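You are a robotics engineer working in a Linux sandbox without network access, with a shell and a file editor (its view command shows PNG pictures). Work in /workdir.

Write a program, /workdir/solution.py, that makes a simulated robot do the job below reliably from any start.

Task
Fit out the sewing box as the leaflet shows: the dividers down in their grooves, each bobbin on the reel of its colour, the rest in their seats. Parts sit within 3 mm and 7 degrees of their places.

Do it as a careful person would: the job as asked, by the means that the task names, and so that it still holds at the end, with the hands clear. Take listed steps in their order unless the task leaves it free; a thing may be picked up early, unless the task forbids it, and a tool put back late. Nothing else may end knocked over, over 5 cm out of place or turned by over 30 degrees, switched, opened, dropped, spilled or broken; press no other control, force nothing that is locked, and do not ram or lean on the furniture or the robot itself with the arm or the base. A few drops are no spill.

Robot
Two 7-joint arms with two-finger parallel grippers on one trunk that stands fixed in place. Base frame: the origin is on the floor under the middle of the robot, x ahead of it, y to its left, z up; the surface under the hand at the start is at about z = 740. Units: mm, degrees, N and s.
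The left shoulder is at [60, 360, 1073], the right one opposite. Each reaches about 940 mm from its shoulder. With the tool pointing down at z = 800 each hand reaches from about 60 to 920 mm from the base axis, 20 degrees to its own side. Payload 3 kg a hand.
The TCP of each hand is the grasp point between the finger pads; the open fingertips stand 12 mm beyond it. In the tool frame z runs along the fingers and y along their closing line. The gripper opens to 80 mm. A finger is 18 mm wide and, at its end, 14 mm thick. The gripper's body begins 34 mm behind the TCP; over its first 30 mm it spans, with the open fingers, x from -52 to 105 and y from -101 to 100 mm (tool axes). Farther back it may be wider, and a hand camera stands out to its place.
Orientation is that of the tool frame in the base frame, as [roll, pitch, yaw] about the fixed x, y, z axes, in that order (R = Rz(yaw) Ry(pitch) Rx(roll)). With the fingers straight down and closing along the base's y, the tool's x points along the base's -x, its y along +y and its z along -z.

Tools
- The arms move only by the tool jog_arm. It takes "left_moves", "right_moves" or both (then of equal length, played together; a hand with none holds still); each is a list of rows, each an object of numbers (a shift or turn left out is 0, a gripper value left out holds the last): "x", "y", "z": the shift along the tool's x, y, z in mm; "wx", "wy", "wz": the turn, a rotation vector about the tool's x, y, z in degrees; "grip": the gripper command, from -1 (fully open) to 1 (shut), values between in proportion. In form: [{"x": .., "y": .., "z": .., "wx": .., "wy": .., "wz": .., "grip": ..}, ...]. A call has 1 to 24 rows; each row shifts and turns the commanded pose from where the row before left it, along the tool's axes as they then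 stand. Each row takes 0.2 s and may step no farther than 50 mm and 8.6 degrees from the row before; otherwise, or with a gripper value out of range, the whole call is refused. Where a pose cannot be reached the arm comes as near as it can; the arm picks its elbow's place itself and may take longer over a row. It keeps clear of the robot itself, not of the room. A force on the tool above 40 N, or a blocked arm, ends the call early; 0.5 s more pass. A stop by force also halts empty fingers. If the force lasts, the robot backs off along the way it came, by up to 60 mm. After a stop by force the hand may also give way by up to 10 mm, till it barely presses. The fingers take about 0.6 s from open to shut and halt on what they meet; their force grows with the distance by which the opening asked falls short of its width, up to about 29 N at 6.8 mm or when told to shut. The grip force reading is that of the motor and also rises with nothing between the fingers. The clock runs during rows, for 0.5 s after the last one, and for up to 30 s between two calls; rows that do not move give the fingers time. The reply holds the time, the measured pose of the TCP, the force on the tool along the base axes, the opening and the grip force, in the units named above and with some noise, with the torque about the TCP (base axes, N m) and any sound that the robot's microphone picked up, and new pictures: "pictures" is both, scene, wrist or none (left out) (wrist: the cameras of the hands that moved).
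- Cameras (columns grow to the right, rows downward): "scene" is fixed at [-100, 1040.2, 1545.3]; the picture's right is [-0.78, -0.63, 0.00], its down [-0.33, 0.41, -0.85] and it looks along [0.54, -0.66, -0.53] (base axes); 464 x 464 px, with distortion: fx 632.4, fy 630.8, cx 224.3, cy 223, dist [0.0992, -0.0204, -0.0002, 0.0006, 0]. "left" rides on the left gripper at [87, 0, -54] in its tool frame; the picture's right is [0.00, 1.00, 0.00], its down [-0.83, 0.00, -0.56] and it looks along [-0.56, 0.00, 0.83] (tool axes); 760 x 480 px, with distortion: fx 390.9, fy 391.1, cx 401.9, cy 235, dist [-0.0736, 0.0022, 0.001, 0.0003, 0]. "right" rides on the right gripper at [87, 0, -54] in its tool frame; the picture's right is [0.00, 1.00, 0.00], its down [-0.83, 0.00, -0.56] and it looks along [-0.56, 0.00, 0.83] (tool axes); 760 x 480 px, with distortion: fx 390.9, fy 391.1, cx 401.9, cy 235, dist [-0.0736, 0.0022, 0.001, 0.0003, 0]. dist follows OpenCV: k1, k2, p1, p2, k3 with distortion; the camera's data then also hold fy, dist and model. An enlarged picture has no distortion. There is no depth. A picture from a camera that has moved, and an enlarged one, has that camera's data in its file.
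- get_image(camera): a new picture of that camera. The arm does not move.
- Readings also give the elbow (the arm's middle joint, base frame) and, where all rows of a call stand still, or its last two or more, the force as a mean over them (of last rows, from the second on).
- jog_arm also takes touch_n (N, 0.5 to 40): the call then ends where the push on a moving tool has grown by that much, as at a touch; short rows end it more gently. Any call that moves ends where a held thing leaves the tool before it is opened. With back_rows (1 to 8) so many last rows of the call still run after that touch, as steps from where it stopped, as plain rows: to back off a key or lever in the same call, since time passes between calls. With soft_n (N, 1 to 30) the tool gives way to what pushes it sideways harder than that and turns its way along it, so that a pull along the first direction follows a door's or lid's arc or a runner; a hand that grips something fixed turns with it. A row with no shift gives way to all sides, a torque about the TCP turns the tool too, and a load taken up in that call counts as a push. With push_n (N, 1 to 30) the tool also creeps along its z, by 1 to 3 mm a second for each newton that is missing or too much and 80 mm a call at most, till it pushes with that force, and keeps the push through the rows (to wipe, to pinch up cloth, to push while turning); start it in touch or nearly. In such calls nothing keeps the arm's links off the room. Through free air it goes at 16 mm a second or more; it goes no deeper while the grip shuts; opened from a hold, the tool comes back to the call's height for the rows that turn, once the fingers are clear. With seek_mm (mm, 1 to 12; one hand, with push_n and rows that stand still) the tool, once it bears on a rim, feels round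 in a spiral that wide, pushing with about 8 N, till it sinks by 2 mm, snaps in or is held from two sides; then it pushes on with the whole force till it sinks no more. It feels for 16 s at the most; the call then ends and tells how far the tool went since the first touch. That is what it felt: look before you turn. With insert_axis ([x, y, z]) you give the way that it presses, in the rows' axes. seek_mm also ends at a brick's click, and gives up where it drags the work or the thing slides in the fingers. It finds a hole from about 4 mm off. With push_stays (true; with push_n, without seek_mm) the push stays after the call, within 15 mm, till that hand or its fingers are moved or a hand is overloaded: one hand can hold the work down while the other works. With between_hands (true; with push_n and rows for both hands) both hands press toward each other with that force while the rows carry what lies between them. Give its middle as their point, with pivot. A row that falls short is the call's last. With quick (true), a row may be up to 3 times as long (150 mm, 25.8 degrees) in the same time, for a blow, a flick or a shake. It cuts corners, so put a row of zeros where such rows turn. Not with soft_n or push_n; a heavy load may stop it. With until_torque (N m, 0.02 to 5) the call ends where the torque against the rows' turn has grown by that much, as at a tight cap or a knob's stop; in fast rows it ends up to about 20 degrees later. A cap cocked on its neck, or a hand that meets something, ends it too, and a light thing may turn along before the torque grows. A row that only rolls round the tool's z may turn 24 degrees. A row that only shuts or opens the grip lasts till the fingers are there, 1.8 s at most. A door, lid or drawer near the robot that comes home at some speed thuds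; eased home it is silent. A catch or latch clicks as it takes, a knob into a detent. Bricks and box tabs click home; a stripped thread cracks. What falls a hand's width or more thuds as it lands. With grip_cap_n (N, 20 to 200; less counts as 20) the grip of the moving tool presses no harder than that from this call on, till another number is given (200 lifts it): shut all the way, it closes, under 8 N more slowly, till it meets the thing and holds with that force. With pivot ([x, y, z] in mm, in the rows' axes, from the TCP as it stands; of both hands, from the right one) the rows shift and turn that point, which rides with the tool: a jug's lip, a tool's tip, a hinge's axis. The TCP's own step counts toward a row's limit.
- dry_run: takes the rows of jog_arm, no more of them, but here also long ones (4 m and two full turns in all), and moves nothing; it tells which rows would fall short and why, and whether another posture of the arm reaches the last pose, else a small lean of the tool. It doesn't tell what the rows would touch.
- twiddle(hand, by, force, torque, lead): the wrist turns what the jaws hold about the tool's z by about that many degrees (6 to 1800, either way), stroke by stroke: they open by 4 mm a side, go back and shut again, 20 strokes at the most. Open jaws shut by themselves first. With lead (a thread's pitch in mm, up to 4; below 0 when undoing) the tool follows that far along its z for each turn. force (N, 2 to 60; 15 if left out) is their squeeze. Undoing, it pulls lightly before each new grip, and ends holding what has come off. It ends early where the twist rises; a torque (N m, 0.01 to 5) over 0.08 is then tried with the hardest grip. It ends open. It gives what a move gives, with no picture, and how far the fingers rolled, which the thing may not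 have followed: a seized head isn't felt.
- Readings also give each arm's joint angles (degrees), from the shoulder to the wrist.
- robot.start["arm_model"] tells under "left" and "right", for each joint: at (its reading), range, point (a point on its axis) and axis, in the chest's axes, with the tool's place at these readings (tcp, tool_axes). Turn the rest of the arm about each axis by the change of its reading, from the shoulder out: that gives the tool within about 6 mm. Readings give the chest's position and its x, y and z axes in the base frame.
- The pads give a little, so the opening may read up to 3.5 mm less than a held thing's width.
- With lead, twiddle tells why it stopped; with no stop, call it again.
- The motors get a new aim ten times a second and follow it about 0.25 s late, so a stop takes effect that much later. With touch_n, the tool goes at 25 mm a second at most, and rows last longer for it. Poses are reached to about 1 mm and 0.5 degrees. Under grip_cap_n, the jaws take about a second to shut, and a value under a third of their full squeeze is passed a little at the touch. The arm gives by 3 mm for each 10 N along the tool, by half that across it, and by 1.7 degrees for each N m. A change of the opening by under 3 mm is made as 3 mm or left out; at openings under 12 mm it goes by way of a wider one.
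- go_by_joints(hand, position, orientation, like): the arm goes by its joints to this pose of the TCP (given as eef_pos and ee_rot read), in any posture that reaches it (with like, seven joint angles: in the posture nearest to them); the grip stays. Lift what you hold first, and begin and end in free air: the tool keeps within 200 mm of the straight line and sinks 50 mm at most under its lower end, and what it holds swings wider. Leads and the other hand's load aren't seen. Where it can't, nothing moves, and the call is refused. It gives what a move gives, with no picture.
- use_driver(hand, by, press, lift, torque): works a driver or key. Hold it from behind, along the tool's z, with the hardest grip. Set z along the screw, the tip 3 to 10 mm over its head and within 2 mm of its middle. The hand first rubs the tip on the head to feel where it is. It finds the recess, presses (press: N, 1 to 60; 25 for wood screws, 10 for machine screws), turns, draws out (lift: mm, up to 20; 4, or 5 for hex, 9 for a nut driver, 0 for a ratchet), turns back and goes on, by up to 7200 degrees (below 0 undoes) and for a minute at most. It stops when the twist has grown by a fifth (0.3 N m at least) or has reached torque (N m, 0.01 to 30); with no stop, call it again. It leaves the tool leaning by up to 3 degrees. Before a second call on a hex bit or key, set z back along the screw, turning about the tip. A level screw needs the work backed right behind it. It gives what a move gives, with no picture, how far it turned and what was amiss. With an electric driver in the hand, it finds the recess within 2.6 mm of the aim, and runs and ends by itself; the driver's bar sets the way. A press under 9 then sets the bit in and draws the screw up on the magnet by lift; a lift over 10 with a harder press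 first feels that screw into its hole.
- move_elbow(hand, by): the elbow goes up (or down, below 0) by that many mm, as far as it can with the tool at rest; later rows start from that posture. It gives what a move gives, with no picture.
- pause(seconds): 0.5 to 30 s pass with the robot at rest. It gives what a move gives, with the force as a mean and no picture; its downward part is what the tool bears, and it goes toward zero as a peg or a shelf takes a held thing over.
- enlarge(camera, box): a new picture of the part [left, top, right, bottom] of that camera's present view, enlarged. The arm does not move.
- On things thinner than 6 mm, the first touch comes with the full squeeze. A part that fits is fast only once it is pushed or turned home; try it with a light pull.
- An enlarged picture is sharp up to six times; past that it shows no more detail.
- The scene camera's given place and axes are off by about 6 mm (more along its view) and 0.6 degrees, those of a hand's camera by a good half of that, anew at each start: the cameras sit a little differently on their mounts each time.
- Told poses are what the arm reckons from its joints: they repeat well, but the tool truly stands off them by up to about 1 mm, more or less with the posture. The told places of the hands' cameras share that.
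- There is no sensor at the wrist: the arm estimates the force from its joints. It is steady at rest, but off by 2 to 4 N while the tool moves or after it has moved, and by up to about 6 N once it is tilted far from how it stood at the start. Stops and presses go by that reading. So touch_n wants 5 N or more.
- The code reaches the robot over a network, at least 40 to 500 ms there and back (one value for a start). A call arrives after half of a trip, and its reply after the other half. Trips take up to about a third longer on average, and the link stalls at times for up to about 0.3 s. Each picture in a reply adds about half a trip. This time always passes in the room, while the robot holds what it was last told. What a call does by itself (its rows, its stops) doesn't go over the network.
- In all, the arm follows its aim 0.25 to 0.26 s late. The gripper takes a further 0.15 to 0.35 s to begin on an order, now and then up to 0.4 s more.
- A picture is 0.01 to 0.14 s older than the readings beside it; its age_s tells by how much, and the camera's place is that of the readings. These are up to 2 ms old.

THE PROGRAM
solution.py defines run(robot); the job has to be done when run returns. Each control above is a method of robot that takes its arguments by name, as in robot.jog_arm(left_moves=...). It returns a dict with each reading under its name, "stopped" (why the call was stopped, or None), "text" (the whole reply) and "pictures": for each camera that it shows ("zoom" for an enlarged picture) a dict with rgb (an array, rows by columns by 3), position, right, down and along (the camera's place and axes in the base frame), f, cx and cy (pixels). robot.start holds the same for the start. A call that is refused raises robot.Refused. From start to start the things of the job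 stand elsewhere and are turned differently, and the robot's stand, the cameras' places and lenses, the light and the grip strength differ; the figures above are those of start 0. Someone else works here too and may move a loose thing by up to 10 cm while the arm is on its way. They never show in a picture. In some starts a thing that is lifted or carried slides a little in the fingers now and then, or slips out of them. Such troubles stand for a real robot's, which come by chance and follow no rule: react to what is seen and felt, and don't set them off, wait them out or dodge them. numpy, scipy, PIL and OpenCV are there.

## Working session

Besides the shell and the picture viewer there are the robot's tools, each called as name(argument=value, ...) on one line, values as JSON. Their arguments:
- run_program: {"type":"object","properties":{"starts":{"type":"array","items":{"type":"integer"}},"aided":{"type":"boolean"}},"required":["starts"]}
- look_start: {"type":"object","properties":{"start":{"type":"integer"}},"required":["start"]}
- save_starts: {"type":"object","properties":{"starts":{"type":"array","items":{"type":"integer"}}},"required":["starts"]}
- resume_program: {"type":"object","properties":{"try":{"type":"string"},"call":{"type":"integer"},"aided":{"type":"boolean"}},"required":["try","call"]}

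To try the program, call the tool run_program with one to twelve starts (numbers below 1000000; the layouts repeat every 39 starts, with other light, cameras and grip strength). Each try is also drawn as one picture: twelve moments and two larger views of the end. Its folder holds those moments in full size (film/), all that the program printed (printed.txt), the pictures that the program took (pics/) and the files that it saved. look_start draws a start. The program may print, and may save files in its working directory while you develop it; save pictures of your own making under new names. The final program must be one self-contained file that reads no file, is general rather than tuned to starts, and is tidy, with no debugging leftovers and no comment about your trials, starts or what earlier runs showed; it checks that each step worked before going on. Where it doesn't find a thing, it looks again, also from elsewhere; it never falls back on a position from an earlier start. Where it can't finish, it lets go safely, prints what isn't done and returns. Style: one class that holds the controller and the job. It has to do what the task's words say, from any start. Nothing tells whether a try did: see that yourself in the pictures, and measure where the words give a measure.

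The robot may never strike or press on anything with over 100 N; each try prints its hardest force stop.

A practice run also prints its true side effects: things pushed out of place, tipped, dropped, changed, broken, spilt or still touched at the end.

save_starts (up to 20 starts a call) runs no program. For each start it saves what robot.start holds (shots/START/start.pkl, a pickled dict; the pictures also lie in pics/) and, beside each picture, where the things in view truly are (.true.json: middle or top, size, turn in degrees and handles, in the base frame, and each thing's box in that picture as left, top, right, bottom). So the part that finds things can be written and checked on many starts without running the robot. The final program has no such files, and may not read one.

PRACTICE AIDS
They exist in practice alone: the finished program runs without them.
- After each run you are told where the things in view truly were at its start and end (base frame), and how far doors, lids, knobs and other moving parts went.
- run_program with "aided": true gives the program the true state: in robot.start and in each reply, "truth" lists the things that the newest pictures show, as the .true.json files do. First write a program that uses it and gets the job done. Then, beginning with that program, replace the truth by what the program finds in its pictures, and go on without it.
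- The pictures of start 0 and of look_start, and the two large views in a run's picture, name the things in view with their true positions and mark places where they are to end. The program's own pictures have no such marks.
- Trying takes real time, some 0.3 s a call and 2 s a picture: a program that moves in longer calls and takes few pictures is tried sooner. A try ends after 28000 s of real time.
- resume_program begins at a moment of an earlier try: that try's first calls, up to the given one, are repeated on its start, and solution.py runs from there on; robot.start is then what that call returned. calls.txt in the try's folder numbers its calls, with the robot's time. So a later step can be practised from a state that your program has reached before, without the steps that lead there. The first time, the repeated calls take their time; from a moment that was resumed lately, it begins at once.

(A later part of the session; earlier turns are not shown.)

```bash
cd /workdir && cat src/a_head.py
```

```text
"""Fit out the sewing box in the leaflet's order: dividers, reels, bobbins, then the rest.

Units are mm and degrees. A hand's pose is [x, y, z, yaw, pitch, roll], with the fingers
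straight down at zero angles. A thing's frame is a 4 x 4 matrix with its origin in the middle
of its foot and its z pointing up.
"""
from contextlib import suppress
from itertools import product
from types import SimpleNamespace

import cv2
import numpy as np
from scipy.spatial import KDTree
from scipy.spatial.transform import Rotation

TABLE = 740.0
UP = np.array([0.0, 0.0, 1.0])
DOWN = np.diag([-1.0, 1.0, -1.0])
MAP_LOW, MAP_HIGH, MAP_STEP = np.array([220.0, -520.0]), np.array([1130.0, 760.0]), 2.5
STEEPNESS = 1.75

# The arms, and the hand as blocks (x from, x to, y from, y to, lowest z) in the tool frame.
SHOULDER = {"left": np.array([60.0, 360.0, 1073.0]), "right": np.array([60.0, -360.0, 1073.0])}
TWIST = {"left": (-195, 105), "right": (-105, 195)}
PARK = {"left": (400, 520, 1050, 0, 0, 0), "right": (400, -420, 1050, 0, 0, 0)}
LONGEST_STRETCH = 715.0
FINGERTIP = 12.0
HANDOVER = (480, 60, 920)
HAND_BLOCKS = ((-21, 21, 0, 102, -34), (-33, 33, 0, 102, -52), (-53, 0, 0, 18, -44),
               (0, 106, 0, 15, -34), (-55, 55, 0, 55, -95))
FINGER_BLOCKS = ((-9, 9, 0, 14, 12), (-10, 10, 0, 17, -4), (-10, 10, 0, 20, -7.5),
                 (-11, 11, 0, 23.5, -11), (-11, 11, 0, 27, -15))
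PAD_EDGES = (((8.96, 1, 10.1), (8.96, 9.47, 10.1)), ((8.96, 9.47, 10.1), (9.29, 9.34, -5.5)),
             ((9.29, 8, -5.5), (-7.65, 8, -5.5)), ((-7.65, 8, -5.5), (-7.65, 1, -5.5)))

# Each colour is a stretch of (log R/G, log B/G), counted from the colour of the table.
COLOURS = {
    "table": ((-0.02, 0.03), (0.03, -0.03)), "pale": ((0.13, -0.13), (0.23, -0.26)),
    "wood": ((0.33, -0.40), (0.47, -0.65)), "walnut": ((0.42, -0.28), (0.57, -0.48)),
    "red": ((0.70, -0.10), (1.40, -0.17)), "pink": ((0.45, 0.07), (0.60, 0.07)),
    "purple": ((0.22, 0.25), (0.55, 0.75)), "blue": ((-0.13, 0.14), (-0.35, 0.20)),
    "teal": ((-0.30, -0.13), (-1.00, -0.14)), "green": ((-0.10, -0.38), (-0.50, -0.75)),
    "yellow": ((0.26, -0.65), (0.33, -1.45)),
}
LABEL = {name: index for index, name in enumerate(COLOURS)}

# The box, in its own frame.
BOX_OUTER, BOX_INNER, BOX_ROUNDING = (140, 85), (131, 76), 1.0
BOX_UNDERSIDE, BOX_FLOOR, BOX_TOP = 1.8, 12.0, 37.8
PIN_X = {"red": -109, "yellow": -68, "green": -20, "blue": 68, "purple": 109}
PIN_Y, PIN_RADIUS, PIN_TOP = 40, 2.5, 68
HOLDERS = {  # x, y, outer radius, top
    "needle tube": (21, 40, 11.5, 28), "thimble": (88, -39, 6.5, 28),
    "pincushion": (0, -39, 29, 18), "tape measure": (-88, -39, 26, 18),
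}
DIVIDER_THICKNESS, DIVIDER_HEIGHT, GROOVE_X, NOTCH_WIDTH = 4.0, 26.0, 45.0, 4.6
RACK_SLOT, RACK_TOP = 6.0, 15.0

# Round parts: the visible profile as (radius, height, colour up to here), the width between
# the pads, and the height of the TCP over the foot.
REEL = ((13.5, 0), (13.5, 2), (12.5, 2), (12.5, 38), (13.5, 38), (13.5, 40)), 27, 37
BOBBIN = ((10.3, 0), (10.3, 1.2), (9.6, 1.2), (9.6, 10.5), (10.3, 10.5), (10.3, 11.7)), 21, 14.5
OTHERS = {
    "thimble": (((10.4, 0, "pale"), (8, 21.6, "pale"), (5, 22.7, "pale"), (2, 23.2, "pale")), 19, 19),
    "needle tube": (((7, 0, "pink"), (8, 1, "pink"), (8, 44, "pink"), (8.7, 44, "pale"),
                     (8.7, 60.5, "pale"), (4.5, 64, "pale")), 18, 53),
    "pincushion": (((25, 0, "wood"), (25, 13, "wood"), (23, 15, "red"), (26.5, 22, "red"),
                    (27, 29, "red"), (24, 36, "red"), (17, 41, "red"), (8, 43.5, "red")), 54, 34),
    "tape measure": (((20, 0, "teal"), (22, 2, "teal"), (22, 18, "teal"), (20, 20, "teal")), 44, 22),
}


class SewingBoxJob:
    """The controller and the job."""

    def __init__(self, robot):
        self.robot = robot
        self.troubles = (RuntimeError, robot.Refused)
        self.read = dict(robot.start)
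        self.aim = {hand: np.zeros(6) for hand in SHOULDER}
        self.aim = {hand: self.measured(hand) for hand in SHOULDER}
        self.told_mount, self.mount, self.table_colour = {}, {}, {}
        for hand in SHOULDER:
            camera = self.camera_frame(robot.start["pictures"][hand])
            self.told_mount[hand] = np.linalg.inv(self.tool(self.aim[hand])) @ camera
            self.mount[hand] = self.told_mount[hand]
        self.palette = self.make_palette()
        self.parts = self.make_parts()
        self.box = None
        self.table = self.room = None
        self.held = None
        self.clutter = np.zeros((0, 3))
        self.mishaps = {hand: [] for hand in SHOULDER}

    # ---------------------------------------------------------------- geometry

    @staticmethod
    def frame(origin, angles=(0, 0, 0)):
        out = np.eye(4)
        out[:3, :3] = Rotation.from_euler("ZYX", angles, degrees=True).as_matrix()
        out[:3, 3] = origin
        return out

    def tool(self, pose):
        out = self.frame(pose[:3], pose[3:])
        out[:3, :3] = out[:3, :3] @ DOWN
        return out

    @staticmethod
    def carry(frame, points):
        return np.asarray(points, float) @ frame[:3, :3].T + frame[:3, 3]

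    @staticmethod
    def nudged(frame, step, axes=np.eye(3), pivot=(0, 0, 0)):
        """The frame shifted along the axes by step[:3] and turned about them by step[3:],
        round a point of its own."""
        out = frame.copy()
        out[:3, :3] = cv2.Rodrigues(np.radians(axes @ step[3:]))[0] @ frame[:3, :3]
        out[:3, 3] += axes @ step[:3] + (frame - out)[:3, :3] @ pivot
        return out

    def turned(self, part, frame, turn):
        """The part's frame after a turn about its middle and its own axes."""
        return self.nudged(frame, np.r_[0, 0, 0, turn], frame[:3, :3], part.middle)

    @staticmethod
    def angles(axes):
        return Rotation.from_matrix(axes[:3, :3]).as_euler("ZYX", degrees=True)

    @staticmethod
    def tilt(frame):
        return np.degrees(np.arccos(np.clip(frame[2, 2], -1, 1)))

    @staticmethod
    def heading(vector):
        return np.degrees(np.arctan2(vector[1], vector[0]))

    @staticmethod
    def ring(x, y, radius, z, count=36):
        angle = np.linspace(0, 2 * np.pi, count, endpoint=False)
        return np.c_[x + radius * np.cos(angle), y + radius * np.sin(angle), np.full(count, z)]

    # ---------------------------------------------------------------- the parts

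    def make_parts(self):
        """All parts in the leaflet's order, each with its seat in the box's frame."""
        parts = [self.make_divider("long divider", 268.6, 0, 0),
                 self.make_divider("first short divider", 158.6, -GROOVE_X, 90),
                 self.make_divider("second short divider", 158.6, GROOVE_X, 90)]
        for kind, (profile, width, hold), level in (("reel", REEL, 0), ("bobbin", BOBBIN, 40)):
            for colour, x in PIN_X.items():
                painted = [(*corner, colour) for corner in profile]
                parts.append(self.make_round(f"{colour} {kind}", painted, width, hold,
                                             (x, PIN_Y, BOX_FLOOR + level), PIN_TOP))
        for name, (profile, width, hold) in OTHERS.items():
            x, y, _, top = HOLDERS[name]
            parts.append(self.make_round(name, profile, width, hold, (x, y, BOX_FLOOR), top))
        return parts

    def make_divider(self, name, length, x, yaw):
        half = np.array([length, DIVIDER_THICKNESS, DIVIDER_HEIGHT]) / 2
        points, normals = [], []
        for axis, sign in product(range(3), (1, -1)):
            steps = [np.linspace(-size, size, int(size) + 1) for size in half]
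            steps[axis] = [sign * half[axis]]
            points += product(*steps)
            normals += [sign * np.eye(3)[axis]] * (len(points) - len(normals))
        hull = list(product(np.linspace(-half[0], half[0], 60), (-half[1], half[1]), (0, half[2], 2 * half[2])))
        return SimpleNamespace(
            name=name, round=False, steel=False, length=length, long=x == 0, middle=UP * half[2],
            points=np.array(points) + UP * half[2], normals=np.array(normals), hull=np.array(hull),
            labels=np.full(len(points), LABEL["wood"]), width=DIVIDER_THICKNESS, hold=24, entry=BOX_TOP,
            seat=self.frame((x, 0, BOX_FLOOR), (yaw, 0, 0)), frame=None, misses=0, done=False)

    def make_round(self, name, profile, width, hold, seat, entry):
        corners = [(0, *profile[0][1:]), *profile, (0, *profile[-1][1:])]
        points, normals, labels = [], [], []
        for low, high in zip(corners, corners[1:]):
            rise = np.subtract(high[:2], low[:2])
            count = int(np.linalg.norm(rise) / 1.5) + 2
            for radius, z in np.linspace(low[:2], high[:2], count):
                points.append(self.ring(0, 0, radius, z, 72))
                normals.append(self.ring(0, 0, rise[1], -rise[0], 72) * radius / count)
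                labels += [LABEL[high[2]]] * 72
        points = np.vstack(points)
        return SimpleNamespace(
            name=name, round=True, steel=name == "thimble", either_way=entry == PIN_TOP, middle=UP * profile[-1][1] / 2,
            points=points, normals=np.vstack(normals), hull=points[::7], labels=np.array(labels),
            colour=LABEL[profile[len(profile) // 2 - 1][2]], width=width, hold=hold, entry=entry,
            seat=self.frame(seat), frame=None, misses=0, done=False)
```

```bash
cd /workdir && cat src/b_see.py
```

```text
    # ---------------------------------------------------------------- pictures

    @staticmethod
    def make_palette():
        """The nearest colour's label for each point of a grid over the log colour ratios."""
        grid = np.moveaxis(np.mgrid[-128:128, -128:128], 0, -1) / 64
        gaps = []
        for start, end in np.array(list(COLOURS.values())):
            share = np.clip((grid - start) @ (end - start) / np.sum((end - start) ** 2), 0, 1)
            gaps.append(np.linalg.norm(grid - start - share[..., None] * (end - start), axis=-1))
        return np.argmin(gaps, axis=0).astype(np.uint8)

    @staticmethod
    def camera_frame(picture):
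        left, _, right = np.linalg.svd(np.array([picture[k] for k in ("right", "down", "along")]).T)
        out = np.eye(4)
        out[:3, :3], out[:3, 3] = left @ right, picture["position"]
        return out

    def make_view(self, hand, picture):
        """A hand camera's picture with the tool's frame and a colour label for each pixel."""
        tool = self.camera_frame(picture) @ np.linalg.inv(self.told_mount[hand])
        tool[:3, 3] = self.read[hand + "_eef_pos"]
        rgb = picture["rgb"].astype(np.float32)
        view = SimpleNamespace(hand=hand, tool=tool, opening=self.read[hand + "_width"],
                               image=cv2.GaussianBlur(rgb, (0, 0), 0.6),
                               focal=np.array([picture["f"], picture.get("fy", picture["f"])]),
                               centre=np.array([picture["cx"], picture["cy"]]),
                               dist=np.array(picture.get("dist", np.zeros(5)), float))
        logs = np.log(cv2.GaussianBlur(rgb, (0, 0), 1.0) + 4)
        ratios = logs[..., ::2] - logs[..., 1:2]
        spots = np.array(list(product(range(300, 850, 10), range(-380, 550, 10), [TABLE])))
        pixels = self.project(view, spots[self.visible(view, spots)])
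        seen = self.sample(ratios, pixels)
        known = self.table_colour[hand] if hand in self.table_colour else np.median(seen, axis=0)
        bare = np.linalg.norm(seen - known, axis=1) < 0.09
        self.table_colour[hand] = np.median(seen[bare], axis=0) if bare.sum() > 300 else known
        tint = ratios - self.table_colour[hand]
        cell = np.clip(np.rint(tint * 64) + 128, 0, 255).astype(int)
        view.labels = self.palette[cell[..., 0], cell[..., 1]]
        if bare.any():
            shaded = logs[..., 1] < np.median(self.sample(logs[..., 1], pixels[bare]))
            faint = (view.labels == LABEL["blue"]) & (np.linalg.norm(tint, axis=-1) < 0.15)
            view.labels[shaded & faint] = LABEL["table"]
        return view

    def camera(self, view):
        return view.tool @ self.mount[view.hand]

    def project(self, view, points):
        camera = self.camera(view)
        local = (points - camera[:3, 3]) @ camera[:3, :3]
        x, y = np.moveaxis(local[..., :2] / np.maximum(local[..., 2:], 1), -1, 0)
        k1, k2, p1, p2, k3 = view.dist
        r2 = np.minimum(x * x + y * y, 3)
        gain = 1 + r2 * (k1 + r2 * (k2 + r2 * k3))
        bent = (x * gain + 2 * p1 * x * y + p2 * (r2 + 2 * x * x),
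                y * gain + 2 * p2 * x * y + p1 * (r2 + 2 * y * y))
        return np.stack(bent, -1) * view.focal + view.centre

    def on_level(self, view, pixel, z):
        """Where the pixel's ray meets the height z."""
        flat = cv2.undistortPoints(((pixel - view.centre) / view.focal).reshape(1, 1, 2), np.eye(3), view.dist)
        camera = self.camera(view)
        ray = camera[:3, :3] @ np.r_[flat.ravel(), 1]
        return camera[:3, 3] + ray * (z - camera[2, 3]) / min(ray[2], -1e-3)

    def visible(self, view, points):
        """Which points lie in the picture and not behind a finger."""
        pixels = self.project(view, points)
        inside = np.all((pixels > 4) & (pixels < np.array(view.image.shape[1::-1]) - 5), axis=-1)
        eye = self.mount[view.hand][:3, 3]
        ray = (points - view.tool[:3, 3]) @ view.tool[:3, :3] - eye
        ahead = np.maximum(-ray[..., 0], 1e-6)
        low = eye[2] + ray[..., 2] * (eye[0] - 9) / ahead < 15
        aside = np.abs(eye[1] + ray[..., 1] * np.minimum(1, (eye[0] + 9) / ahead)) > view.opening / 2 - 0.5
        return inside & ~(low & aside)

    @staticmethod
    def sample(image, pixels):
        index = np.clip(np.rint(pixels).astype(int), 0, np.array(image.shape[1::-1]) - 1)
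        return image[index[..., 1], index[..., 0]]

    def top_view(self, views, z, colours, fewest=1):
        """A map of the level z: in what share of the views each cell shows one of the colours."""
        cells = self.map_cells(z)
        hits, looks = np.zeros((2, *cells.shape[:2]), np.float32)
        for view in views:
            seen = self.visible(view, cells)
            labels = self.sample(view.labels, self.project(view, cells))
            hits += seen & np.isin(labels, [LABEL[colour] for colour in colours])
            looks += seen
        return hits / np.maximum(looks, fewest)

    @staticmethod
    def map_cells(z):
        x, y = np.meshgrid(*map(np.arange, MAP_LOW, MAP_HIGH, (MAP_STEP,) * 2), indexing="ij")
        return np.stack([x, y, np.full_like(x, z)], -1)

    def footprint(self, frame, half):
        return np.all(np.abs(self.carry(np.linalg.inv(frame), self.map_cells(TABLE))[..., :2]) < half, axis=-1)

    def best_match(self, layers, z):
        """The level frame whose patches score best. A layer is (map, patches); a patch is
        a weight and the half sizes of two rectangles about the origin, between which it lies."""
        span = np.arange(-66, 67) * MAP_STEP
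        best = (-np.inf, None)
        for yaw in np.arange(0, 180, 1.5):
            own = np.abs(np.stack(np.meshgrid(span, span, indexing="ij"), -1) @ self.frame(0, (yaw, 0, 0))[:2, :2])
            score = 0
            for image, patches in layers:
                kernel = 0
                for weight, outer, inner in patches:
                    patch = np.all(own < outer, -1) & ~np.all(own < inner, -1)
                    kernel = kernel + weight * patch / patch.sum()
                score = score + cv2.filter2D(image, -1, kernel, borderType=cv2.BORDER_CONSTANT)
            cell = np.unravel_index(np.argmax(score), score.shape)
            if score[cell] > best[0]:
                best = (score[cell], self.frame(np.r_[MAP_LOW + np.array(cell) * MAP_STEP, z], (yaw, 0, 0)))
        return best

    # ---------------------------------------------------------------- fitting edges

    @staticmethod
    def line(start, end, contrast, spacing=7):
        """Edge points as rows of place, direction and the change of colour across the edge."""
        start, end = np.array(start, float), np.array(end, float)
        length = np.linalg.norm(end - start)
        share = np.linspace(0, 1, max(int(length / spacing), 5) + 2)[1:-1, None]
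        rest = np.tile(np.r_[(end - start) / length, contrast], (len(share), 1))
        return np.c_[start + share * (end - start), rest]

    def edge_normals(self, view, points, directions):
        pixels = self.project(view, points)
        along = self.project(view, points + 0.05 * directions) - pixels
        along /= np.linalg.norm(along, axis=1, keepdims=True) + 1e-12
        return pixels, along, np.c_[-along[:, 1], along[:, 0]]

    def match_edges(self, view, frame, edges, reach):
        """Look for each edge within so many pixels; an edge without a given change of colour
        takes the one between both ends of its search. Returns points, pixels, normals, hits."""
        edges = edges[self.visible(view, self.carry(frame, edges[:, :3]))]
        if not len(edges):
            return edges[:, :3], edges[:, :2], edges[:, :2], np.zeros(0, bool)
        pixels, along, normals = self.edge_normals(view, self.carry(frame, edges[:, :3]),
                                                   edges[:, 3:6] @ frame[:3, :3].T)
        offsets = np.arange(-reach - 1, reach + 1.1, 0.5)
        colours = 0
        for aside in (-1.5, 0, 1.5):
            spots = (pixels + aside * along)[:, None] + normals[:, None] * offsets[:, None]
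            colours += cv2.remap(view.image, spots.astype(np.float32), None, cv2.INTER_LINEAR,
                                 borderMode=cv2.BORDER_REPLICATE) / 3
        change = colours[:, -1] - colours[:, 0]
        change -= 0.6 * change.mean(axis=1, keepdims=True)
        change /= np.linalg.norm(change, axis=1, keepdims=True) + 1e-6
        contrast = np.where(edges[:, 6:].any(axis=1, keepdims=True), edges[:, 6:], change)
        slope = np.einsum("ijk,ik->ij", colours[:, 2:] - colours[:, :-2], contrast)
        peak = np.argmax(slope[:, 1:-1], axis=1) + 1
        before, top, after = (slope[np.arange(len(peak)), peak + k] for k in (-1, 0, 1))
        shift = offsets[peak + 1] + 0.25 * (before - after) / np.minimum(before - 2 * top + after, -1e-6)
        hits = (top >= np.maximum(before, after)) & (top > 2)
        return edges[:, :3], pixels + normals * np.where(hits, shift, 0)[:, None], normals, hits

    def align(self, views, edges_of, frame, spread, reaches, axes=np.eye(3), calibrate=False):
        """Move the frame, by about the spread along and about the axes, until its edges lie on
        those in the views. With calibrate, the camera's mount moves too and the finger pads
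        count as edges. Returns the frame and the share of its edges that were met."""
        hand = views[0].hand
        mount = self.mount[hand]
        spread = np.r_[spread, calibrate * np.array([6, 6, 6, 1, 1, 1])].astype(float)
        free = np.flatnonzero(spread)
        step = np.zeros(12)

        def apply(step):
            self.mount[hand] = self.nudged(mount, step[6:])
            return self.nudged(frame, step[:6], axes)

        def misses(step):
            moved = apply(step)
            return np.concatenate([
                np.sum((self.project(view, self.carry(view.tool if pads else moved, points)) - pixels) * normals, 1)
                for view, pads, points, pixels, normals, _ in matches])

        for reach in reaches:
            moved = apply(step)
            matches = []
            for view in views:
                eye = self.carry(np.linalg.inv(moved), self.camera(view)[:3, 3])
                matches.append((view, False, *self.match_edges(view, moved, edges_of(view, moved, eye), reach)))
                if calibrate:
                    wide = SimpleNamespace(**{**vars(view), "opening": np.inf})
                    matches.append((view, True, *self.match_edges(wide, view.tool, self.pad_edges(view), reach)))
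            hits = np.concatenate([match[-1] for match in matches])
            for _ in range(3):
                miss = misses(step)
                slopes = np.stack([misses(step + 1e-3 * np.eye(12)[k]) - miss for k in free], 1) * 1e3
                weighted = slopes.T * hits / (1 + (4 * miss / reach) ** 2) / max(1, reach / 3)
                step[free] -= np.linalg.solve(weighted @ slopes + np.diag(spread[free] ** -2),
                                              weighted @ miss + step[free] / spread[free] ** 2)
        met = hits & (np.abs(misses(step)) < 1)
        return apply(step), met.sum() / max(len(met), 20)

    def pad_edges(self, view):
        lines = []
        for side, ends in product((1, -1), PAD_EDGES):
            ends = (np.array(ends) + [0, view.opening / 2, 0]) * [1, side, 1]
            lines.append(self.line(*ends[::-side], (0.33, 0.33, 0.33)))
        return np.vstack(lines)

    def find_pads(self, views):
        """Shift the camera's mount to where the outlines of the dark finger pads show best."""
        shifts = np.array(list(product(range(-15, 16), repeat=3)))
        score = 0
        for view in views:
            edges, logs = self.pad_edges(view), np.log(view.image.mean(axis=2) + 4)
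            _, _, normals = self.edge_normals(view, self.carry(view.tool, edges[:, :3]),
                                              edges[:, 3:6] @ view.tool[:3, :3].T)
            pixels = self.project(view, self.carry(view.tool, edges[:, :3] - shifts[:, None]))
            rise = self.sample(logs, pixels + 3 * normals) - self.sample(logs, pixels - 3 * normals)
            score += np.minimum(rise, 0.6).sum(axis=1)
        hand = views[0].hand
        self.mount[hand] = self.nudged(self.mount[hand], np.r_[shifts[np.argmax(score)], 0, 0, 0])

    def box_edges(self, view, frame, eye):
        """The box's outline, the edge of its floor and what shows of its pins and holders, as seen
        from the eye. A wall that is seen at a glancing angle mirrors the table."""
        lines = []
        for axis, sign in product((0, 1), (1, -1)):
            out = sign * np.eye(3)[axis]
            along = np.cross(UP, out) * BOX_OUTER[1 - axis]
            outer, inner, eye_out = BOX_OUTER[axis], BOX_INNER[axis], eye @ out

            def rounded(centre, z, side):
                ray = np.array([centre - eye_out, z - eye[2]])
                ray *= side * BOX_ROUNDING / np.linalg.norm(ray)
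                return out * (centre - ray[1]) + UP * (z + ray[0])

            rim = BOX_TOP - BOX_ROUNDING
            middle = rounded(outer - BOX_ROUNDING, BOX_UNDERSIDE + BOX_ROUNDING if eye_out > outer + 0.15 * eye[2] else rim, 1)
            lines.append(self.line(middle - along, middle + along, (-1, 0, 0.7)))
            middle = out * inner + UP * BOX_FLOOR if eye_out < inner else rounded(inner + BOX_ROUNDING, rim, -1)
            lines.append(self.line(middle - 0.87 * along, middle + 0.87 * along, np.multiply((0.4, -1, 0), eye_out < inner)))
        done = {part.name for part in self.parts if part.done}
        for colour, x in PIN_X.items():
            side = np.cross(UP, eye - (x, PIN_Y, 0))
            if np.linalg.norm(side) > 40 and colour + " bobbin" not in done:
                side *= PIN_RADIUS / np.linalg.norm(side)
                low, high = np.array([(x, PIN_Y, 53 if colour + " reel" in done else 16), (x, PIN_Y, 63)])
                contrast = np.multiply((-0.8, 0, 1), colour + " reel" not in done)
                lines += [self.line(low + side, high + side, contrast), self.line(high - side, low - side, contrast)]
        for name in HOLDERS.keys() - done:
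            x, y, radius, top = HOLDERS[name]
            out = self.ring(0, 0, 1, 0, 10 + int(radius))
            points = (x, y, 0) + radius * out + np.where(out @ (eye - (x, y, 0)) > radius, BOX_FLOOR, top)[:, None] * UP
            lines.append(np.c_[points, np.cross(UP, out), np.tile((-0.8, 0, 1), (len(out), 1))])
        return np.vstack(lines)

    def divider_edges(self, part, eye):
        """Those edges of the board that lie between a face in view and a hidden one."""
        half = np.array([part.length, DIVIDER_THICKNESS, DIVIDER_HEIGHT]) / 2
        middle = UP * half[2]
        lines = []
        for (a, b), (sign_a, sign_b) in product(((0, 1), (1, 2), (2, 0)), product((1, -1), repeat=2)):
            out_a, out_b = sign_a * np.eye(3)[a], sign_b * np.eye(3)[b]
< truncated lines 265-294 >
...rame, part.points[shown]))
        pixels -= pixels.mean(axis=0)
        pixels = pixels @ np.linalg.cholesky(np.linalg.inv(pixels.T @ pixels + np.eye(2)))
        sector = np.floor(np.arctan2(-pixels[:, 1], pixels[:, 0]) * 30 / np.pi)
        order = np.lexsort((np.sum(pixels ** 2, axis=1), sector))
        return shown[order[np.r_[np.diff(sector[order]) > 0, True]]]

    def part_edges(self, part):
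        def edges_of(view, frame, eye):
            if not part.round:
                return self.divider_edges(part, eye)
            points = part.points[self.outline(part, view, frame)]
            return np.c_[points, np.roll(points, -1, 0) - np.roll(points, 1, 0), np.zeros_like(points)]
        return edges_of

    # ---------------------------------------------------------------- finding things

    @staticmethod
    def coloured(part, frame):
        """Which of the part's points show their colour: steel mirrors the table, except where
        it faces upward."""
        return (part.normals @ frame[2, :3] > 0.6 * np.linalg.norm(part.normals, axis=1)) | (not part.steel)

    def facing(self, part, view, frame):
        """How much of the view each of the part's points takes up with its colour."""
        eye = self.carry(np.linalg.inv(frame), self.camera(view)[:3, 3])
        return np.maximum(np.sum(part.normals * (eye - part.points), axis=1), 0) * self.coloured(part, frame)

    def likeness(self, part, frame, views):
        """Near 1 where the views show the part's colours within its outline and not around it."""
        total = weight = 0
        points = self.carry(frame, part.points)
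        for view in views:
            area = self.facing(part, view, frame)[::5]
            seen = area * self.visible(view, points[::5]) / (area.sum() + 1e-9)
            if seen.sum() < 0.3:
                continue
            right = self.sample(view.labels, self.project(view, points[::5])) == part.labels[::5]
            rim = self.outline(part, view, frame)
            pixels, _, normals = self.edge_normals(view, points[rim], points[np.roll(rim, -1)] - points[np.roll(rim, 1)])
            band = pixels + normals * np.array([2.5, 5])[:, None, None]
            spilt = (self.sample(view.labels, band) == part.labels[rim]) & self.visible(view, points[rim])
            total += seen @ right - seen.sum() * spilt.mean()
            weight += seen.sum()
        return total / max(weight, 0.8)

    def climb(self, part, frame, views, steps, axes=np.eye(3)):
        """Shift and turn the frame by ever smaller steps as long as the likeness grows."""
        best = self.likeness(part, frame, views)
        moves = [sign * row for row in np.diag(steps) if row.any() for sign in (1, -1)]
        for size in (1, 0.5, 0.25):
            for _ in range(8):
                trials = [self.nudged(frame, size * move, axes, part.middle) for move in moves]
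                scores = [self.likeness(part, trial, views) for trial in trials]
                if max(scores) <= best:
                    break
                best, frame = max(scores), trials[np.argmax(scores)]
        return best, frame

    def guesses(self, part, view, stances):
        """Frames in the given stances that would put the part on a blob of its colour."""
        mask = cv2.morphologyEx((view.labels == part.colour).astype(np.uint8), cv2.MORPH_OPEN, np.ones((3, 3)))
        _, _, stats, centres = cv2.connectedComponentsWithStats(mask)
        own = part.labels == part.colour
        for centre, stance in product(centres[1:][stats[1:, cv2.CC_STAT_AREA] > 25], stances):
            frame = stance.copy()
            middle = self.carry(frame, part.points[own].mean(axis=0))
            for _ in range(2):
                frame[:2, 3] += (self.on_level(view, centre, middle[2]) - middle)[:2]
                area = self.facing(part, view, frame) * own + 1e-9
                middle = self.carry(frame, area @ part.points / area.sum())
            if abs(frame[1, 3]) < 520 and self.sample(self.table.T, (frame[:2, 3] - MAP_LOW) / MAP_STEP):
                yield frame

    def best_guesses(self, part, scored, views, steps):
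        """Improve the best few of the scored frames; returns them with their likeness, best first."""
        chosen = []
        for score, frame in sorted(scored, key=lambda item: -item[0]):
            if score > 0.15 and len(chosen) < 6 and all(np.abs(frame - other).max() > 0.9 and (
                    np.linalg.norm(frame - other) > 10 or frame[:3, 2] @ other[:3, 2] < 0.5) for other in chosen):
                chosen.append(frame)
        return sorted((self.climb(part, frame, views, steps) for frame in chosen), key=lambda item: -item[0])

    def refine(self, part, frame, views, steps):
        """Fit the frame by colours, then by edges. Returns how well both agree, up to 2, and the frame."""
        frame = self.climb(part, frame, views, steps)[1]
        frame, met = self.align(views, self.part_edges(part), frame, steps, (4, 3, 2))
        return met + self.likeness(part, frame, views), frame

    def cleared_for(self, part, views):
        """The views with that blanked out which shares the part's colour: bigger parts, and the
        box's floor, which is much duller than steel."""
        views = [SimpleNamespace(**{**vars(view), "labels": view.labels.copy()}) for view in views]
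        for view in views:
            for other in self.parts:
                if other.frame is not None and other.middle[2] > part.middle[2] and part.colour in other.labels:
                    view.labels[self.covered(view, self.carry(other.frame, other.hull))] = LABEL["table"]
            corners = self.carry(self.box, list(product((140, -140), (85, -85), (0, BOX_TOP))))
            floor = self.covered(view, corners) & (view.labels == LABEL["pale"])
            if part.steel and floor.any():
                view.labels[floor & (view.image[..., 1] < 1.2 * np.percentile(view.image[floor, 1], 80))] = LABEL["table"]
        return views

    def covered(self, view, points):
        """The pixels that the convex hull of the points covers, with a margin."""
        mask = np.zeros_like(view.labels)
        cv2.fillConvexPoly(mask, cv2.convexHull(np.rint(np.clip(self.project(view, points), -999, 1999)).astype(np.int32)), 1)
        return cv2.dilate(mask, np.ones((5, 5))) > 0

    def find_round(self, part, views):
        """The agreement and frame of a round part that stands on the table."""
        scored = [(self.likeness(part, frame, [view]), frame) for view in views
                  for frame in self.guesses(part, view, [self.frame((0, 0, TABLE))])]
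        fits = [self.refine(part, frame, views, (2, 2, 0, 0, 0, 0))
                for _, frame in self.best_guesses(part, scored, views, (4, 4, 0, 0, 0, 0))[:2]]
        return max(fits, key=lambda item: item[0], default=(0, None))

    def find_fallen_round(self, part, views):
        """The agreement and frame of a round part that may lie anyhow and on anything. It more
        likely rests on an end or on its side than leans."""
        stances = []
        for angles, level in product([(0, 0, 0), (0, 180, 0), *product(range(0, 360, 45), [90], [0])], (0, 14, 30, 50)):
            stances.append(self.frame(0, angles))
            stances[-1][2, 3] = TABLE + level - self.carry(stances[-1], part.hull)[:, 2].min()
        scored = [(self.likeness(part, frame, views), frame) for view in views for frame in self.guesses(part, view, stances)]
        fits = []
        for _, frame in self.best_guesses(part, scored, views, (3, 3, 3, 12, 12, 12))[:3]:
            agreement, frame = self.refine(part, frame, views, (2, 2, 2, 8, 8, 8))
            fits.append((agreement - 0.12, frame))
            for pitch in (0, 90, 180)[:3 - part.either_way]:
                level = self.frame(self.carry(frame, part.middle), (self.heading(frame[:, 2]), pitch, 0))
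                fits.append(self.refine(part, level @ self.frame(-part.middle), views, (2, 2, 2, 0, 0, 12 * (pitch == 90))))
        fits = [fit for fit in fits if self.carry(fit[1], part.hull)[:, 2].min() > TABLE - 4]
        agreement, frame = max(fits, key=lambda item: item[0], default=(0, None))
        if frame is not None and part.either_way and self.tilt(frame) > 90:
            frame = self.turned(part, frame, (180, 0, 0))
        return agreement, frame

    def find_dividers(self, parts, views):
        """Find dividers that stand on edge by the streaks of their top edges. So thin a streak
        blends with the table and may look pale."""
        top = TABLE + RACK_SLOT + DIVIDER_HEIGHT
        streaks = (self.top_view(views, top - 3, ["wood"]) + 0.6 * self.top_view(views, top - 3, ["pale"])) ** 2
        streaks *= self.inland() & ~self.footprint(self.box, np.add(BOX_OUTER, 10))
        for part in parts:
            half = part.length / 2
            patches = ((1, (half, 2), (0, 0)), (-0.6, (half, 16), (999, 7)), (-0.4, (half + 25, 2), (half + 5, 999)))
            score, frame = self.best_match([(streaks, patches)], top - DIVIDER_HEIGHT)
            part.frame = frame if score > 0.45 else None
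            streaks[self.footprint(frame, (half + 10, 10))] = 0

    def find_fallen_divider(self, part, views):
        """The likeness and frame of a divider that may lie anyhow. It is sought where all views
        agree on wood; its notches tell its top from its foot."""
        levels = TABLE + np.arange(2, 82, 5)
        solid = np.array([self.top_view(views, z, ["wood"], 2.5) for z in levels]) ** 3
        for other in self.parts:
            if not other.round and other is not part and other.frame is not None:
                solid[levels < other.frame[2, 3] + DIVIDER_HEIGHT + 12] *= ~self.footprint(other.frame, (other.length / 2 + 6, 8))
        half = part.length / 2
        patches = ((0.7, (half, 2), (0, 0)), (0.3, (half, 12), (0, 0)), (-0.3, (half + 25, 4), (half + 5, 999)))
        _, level = self.best_match([(solid.max(axis=0) * self.inland(), patches)], 0)
        line = np.linspace(-half, half, 40)[:, None] * [1, 0, 0]

        def filled(frame):
            points = self.carry(frame, line)
            cells = np.rint(np.c_[(points[:, 2] - levels[0]) / 5, (points[:, :2] - MAP_LOW) / MAP_STEP]).astype(int)
            return np.sum(solid[tuple(np.clip(cells, 0, np.array(solid.shape) - 1).T)] * (cells[:, 0] >= 0))

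        axis = max((level @ self.frame(UP * z, (0, pitch, 0)) for z in levels for pitch in range(-30, 31, 2)), key=filled)
        starts = [axis @ self.frame(0, (0, 0, roll)) for roll in (0, 45, 90, 135)] + [level @ self.frame(UP * levels[0], (0, 0, 90))]
        fits = []
        for frame in starts:
            frame = frame @ self.frame(-part.middle)
            for reaches in ((12, 8, 5), (4, 3, 2)):
                frame = self.climb(part, frame, views, (6, 4, 4, 16, 2, 2), frame[:3, :3])[1]
                frame = self.align(views, self.part_edges(part), frame, (3, 2, 2, 4, 1, 1), reaches, frame[:3, :3])[0]
            fits.append((self.likeness(part, frame, views), frame))
        score, frame = max(fits, key=lambda item: item[0])
        notches = np.array(list(product((GROOVE_X, -GROOVE_X), [0], range(16, 25)) if part.long else product([0], [0], range(2, 11))))

        def blocked(frame):
            points = self.carry(frame, notches)
            return sum(np.sum(self.sample(view.labels, self.project(view, points)) == LABEL["wood"]) for view in views)

        flipped = self.turned(part, frame, (180, 0, 0))
        return score, min((frame, flipped), key=lambda frame: blocked(frame) - 3 * frame[2, 2])

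    def find_box(self, views):
        """Find the box by its dark rim round a pale floor; its rings tell which way it faces."""
        rim = self.top_view(views, TABLE + BOX_TOP - 5, ["walnut"])
        floor = self.top_view(views, TABLE + BOX_FLOOR, ["pale"])
        score, frame = self.best_match([(rim, [(1, (142, 87), (129, 74))]), (floor, [(1, (120, 65), (0, 0))])], TABLE)
        if score < 0.7:
            return None
        frame, _ = self.align(views, self.box_edges, frame, (20, 20, 0, 0, 0, 5), (10, 6, 4))
        rings = np.vstack([self.ring(x, y, radius - 1.5 + more, top - 1) for x, y, radius, top in HOLDERS.values()
                           if radius > 20 for more in (-3, 0, 3)])

        def brass(frame):
            points = self.carry(frame, rings)
            return sum(np.sum(np.isin(self.sample(view.labels, self.project(view, points)),
                                      (LABEL["wood"], LABEL["yellow"])) & self.visible(view, points)) for view in views)

        return max((frame, frame @ self.frame(0, (180, 0, 0))), key=brass)

    def map_table(self, views):
        """Note where the table is, and how much bare room it has at each spot."""
        bare = (self.top_view(views, TABLE, ["table"]) > 0.3) | self.footprint(self.box, np.add(BOX_OUTER, 15))
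        bare = cv2.morphologyEx(bare.astype(np.uint8), cv2.MORPH_OPEN, np.ones((5, 5)))
        _, pieces, stats, _ = cv2.connectedComponentsWithStats(bare)
        bare = (pieces == 1 + np.argmax(stats[1:, cv2.CC_STAT_AREA])).astype(np.uint8)
        self.table = cv2.morphologyEx(np.pad(bare, 61), cv2.MORPH_CLOSE, np.ones((61, 61)))[61:-61, 61:-61] > 0
        self.room = MAP_STEP * cv2.distanceTransform(np.pad(bare, 1), cv2.DIST_L2, 5)[1:-1, 1:-1]
        self.map_surroundings()

    def inland(self):
        """The map of the table without its wooden edge."""
        return cv2.erode(self.table.astype(np.uint8), np.ones((13, 13)), borderValue=0) > 0

    def map_surroundings(self):
        """Outline all that lies beside and behind the table as an obstacle that rises steeply.
        What stands at the back, such as the leaflet, has sheer sides and a wall behind it."""
        x = self.map_cells(TABLE)[..., 0]
        depth = MAP_STEP * cv2.distanceTransform((~self.table).astype(np.uint8), cv2.DIST_L2, 5)
        front = np.maximum.accumulate(x * self.table, axis=0)
        depth = np.maximum(depth, cv2.dilate((x - front) * (front > 650), np.ones((1, 5))))
        depth[x > front.max()] = np.inf
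        depth[(front == 0) & self.table.any(axis=0)] = 0
        outlines = []
        for level in range(0, 300, 15):
            solid = (STEEPNESS * depth > level).astype(np.uint8)
            cells = np.vstack(cv2.findContours(solid, cv2.RETR_LIST, cv2.CHAIN_APPROX_NONE)[0])[::4, 0, ::-1]
            outlines.append(np.c_[MAP_LOW + MAP_STEP * cells, np.full(len(cells), TABLE + level)])
        self.clutter = np.vstack(outlines)

    def map_rack(self, views):
        """Note the dark wood round the dividers as a low obstacle."""
        near = [self.footprint(part.frame, (60, 22)) for part in self.parts if not part.round and part.frame is not None]
        rack = (self.top_view(views, TABLE + RACK_TOP, ["walnut"]) > 0.4) & np.any(near, axis=0)
        self.clutter = np.vstack([self.clutter, self.map_cells(TABLE + RACK_TOP)[::2, ::2][rack[::2, ::2]]])
```

```bash
cd /workdir && sed -n 260,298p src/b_see.py
```

```text
        half = np.array([part.length, DIVIDER_THICKNESS, DIVIDER_HEIGHT]) / 2
        middle = UP * half[2]
        lines = []
        for (a, b), (sign_a, sign_b) in product(((0, 1), (1, 2), (2, 0)), product((1, -1), repeat=2)):
            out_a, out_b = sign_a * np.eye(3)[a], sign_b * np.eye(3)[b]
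            shows_a, shows_b = (eye - middle) @ out_a > half[a], (eye - middle) @ out_b > half[b]
            if shows_a != shows_b:
                along = np.cross(out_a, out_b) * half * (1 if shows_a else -1)
                centre = middle + (out_a + out_b) * half
                lines.append(self.line(centre - along, centre + along, (0, 0, 0), 4))
        for x, side in product((GROOVE_X, -GROOVE_X) * part.long, (1, -1)):
            if abs(eye[0] - x) > 0.3 * eye[2] > 2 * abs(eye[1]):
                lip = np.array([x + side * NOTCH_WIDTH / 2, 0, DIVIDER_HEIGHT - 1.2])
                lines.append(self.line(lip - (0, 1.5 * side, 0), lip + (0, 1.5 * side, 0), (0.6, 0.6, 0.5)))
        return np.vstack(lines)

    def slide_to_marks(self, part, view, frame):
        """Shift a held divider's frame lengthwise to where its cross edges show best: both lips
        of the dark notch below the camera, or else the foot of its end against the box's floor."""
        side = np.sign((self.camera(view) - frame)[:3, 3] @ frame[:3, 0])
        if part.long:
            marks = [(GROOVE_X + lip * NOTCH_WIDTH / 2, DIVIDER_HEIGHT - 1.2, (-0.3 * lip, 0, lip)) for lip in (1, -1)]
        else:
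            marks = [(part.length / 2, 0, (-1, 0, 1))]
        shifts = np.arange(-9, 9, 0.1)[:, None] * frame[:3, 0]
        logs, score = np.log(view.image + 4), 0
        for (x, z, contrast), y, beyond in product(marks, (-1, 0, 1), (-0.7, -0.3, 0.3, 0.7)):
            pixels = self.project(view, self.carry(frame, (side * (x + beyond), y, z)) + shifts)
            score += np.sign(beyond) * cv2.remap(logs, pixels[None].astype(np.float32), None, cv2.INTER_LINEAR)[0] @ contrast
        return self.nudged(frame, np.r_[shifts[np.argmax(score)], 0, 0, 0])

    def outline(self, part, view, frame):
        """Indices of the part's points on the outline of its colours in the view, in order round it."""
        shown = np.flatnonzero(self.coloured(part, frame))
        pixels = self.project(view, self.carry(frame, part.points[shown]))
        pixels -= pixels.mean(axis=0)
        pixels = pixels @ np.linalg.cholesky(np.linalg.inv(pixels.T @ pixels + np.eye(2)))
        sector = np.floor(np.arctan2(-pixels[:, 1], pixels[:, 0]) * 30 / np.pi)
        order = np.lexsort((np.sum(pixels ** 2, axis=1), sector))
```

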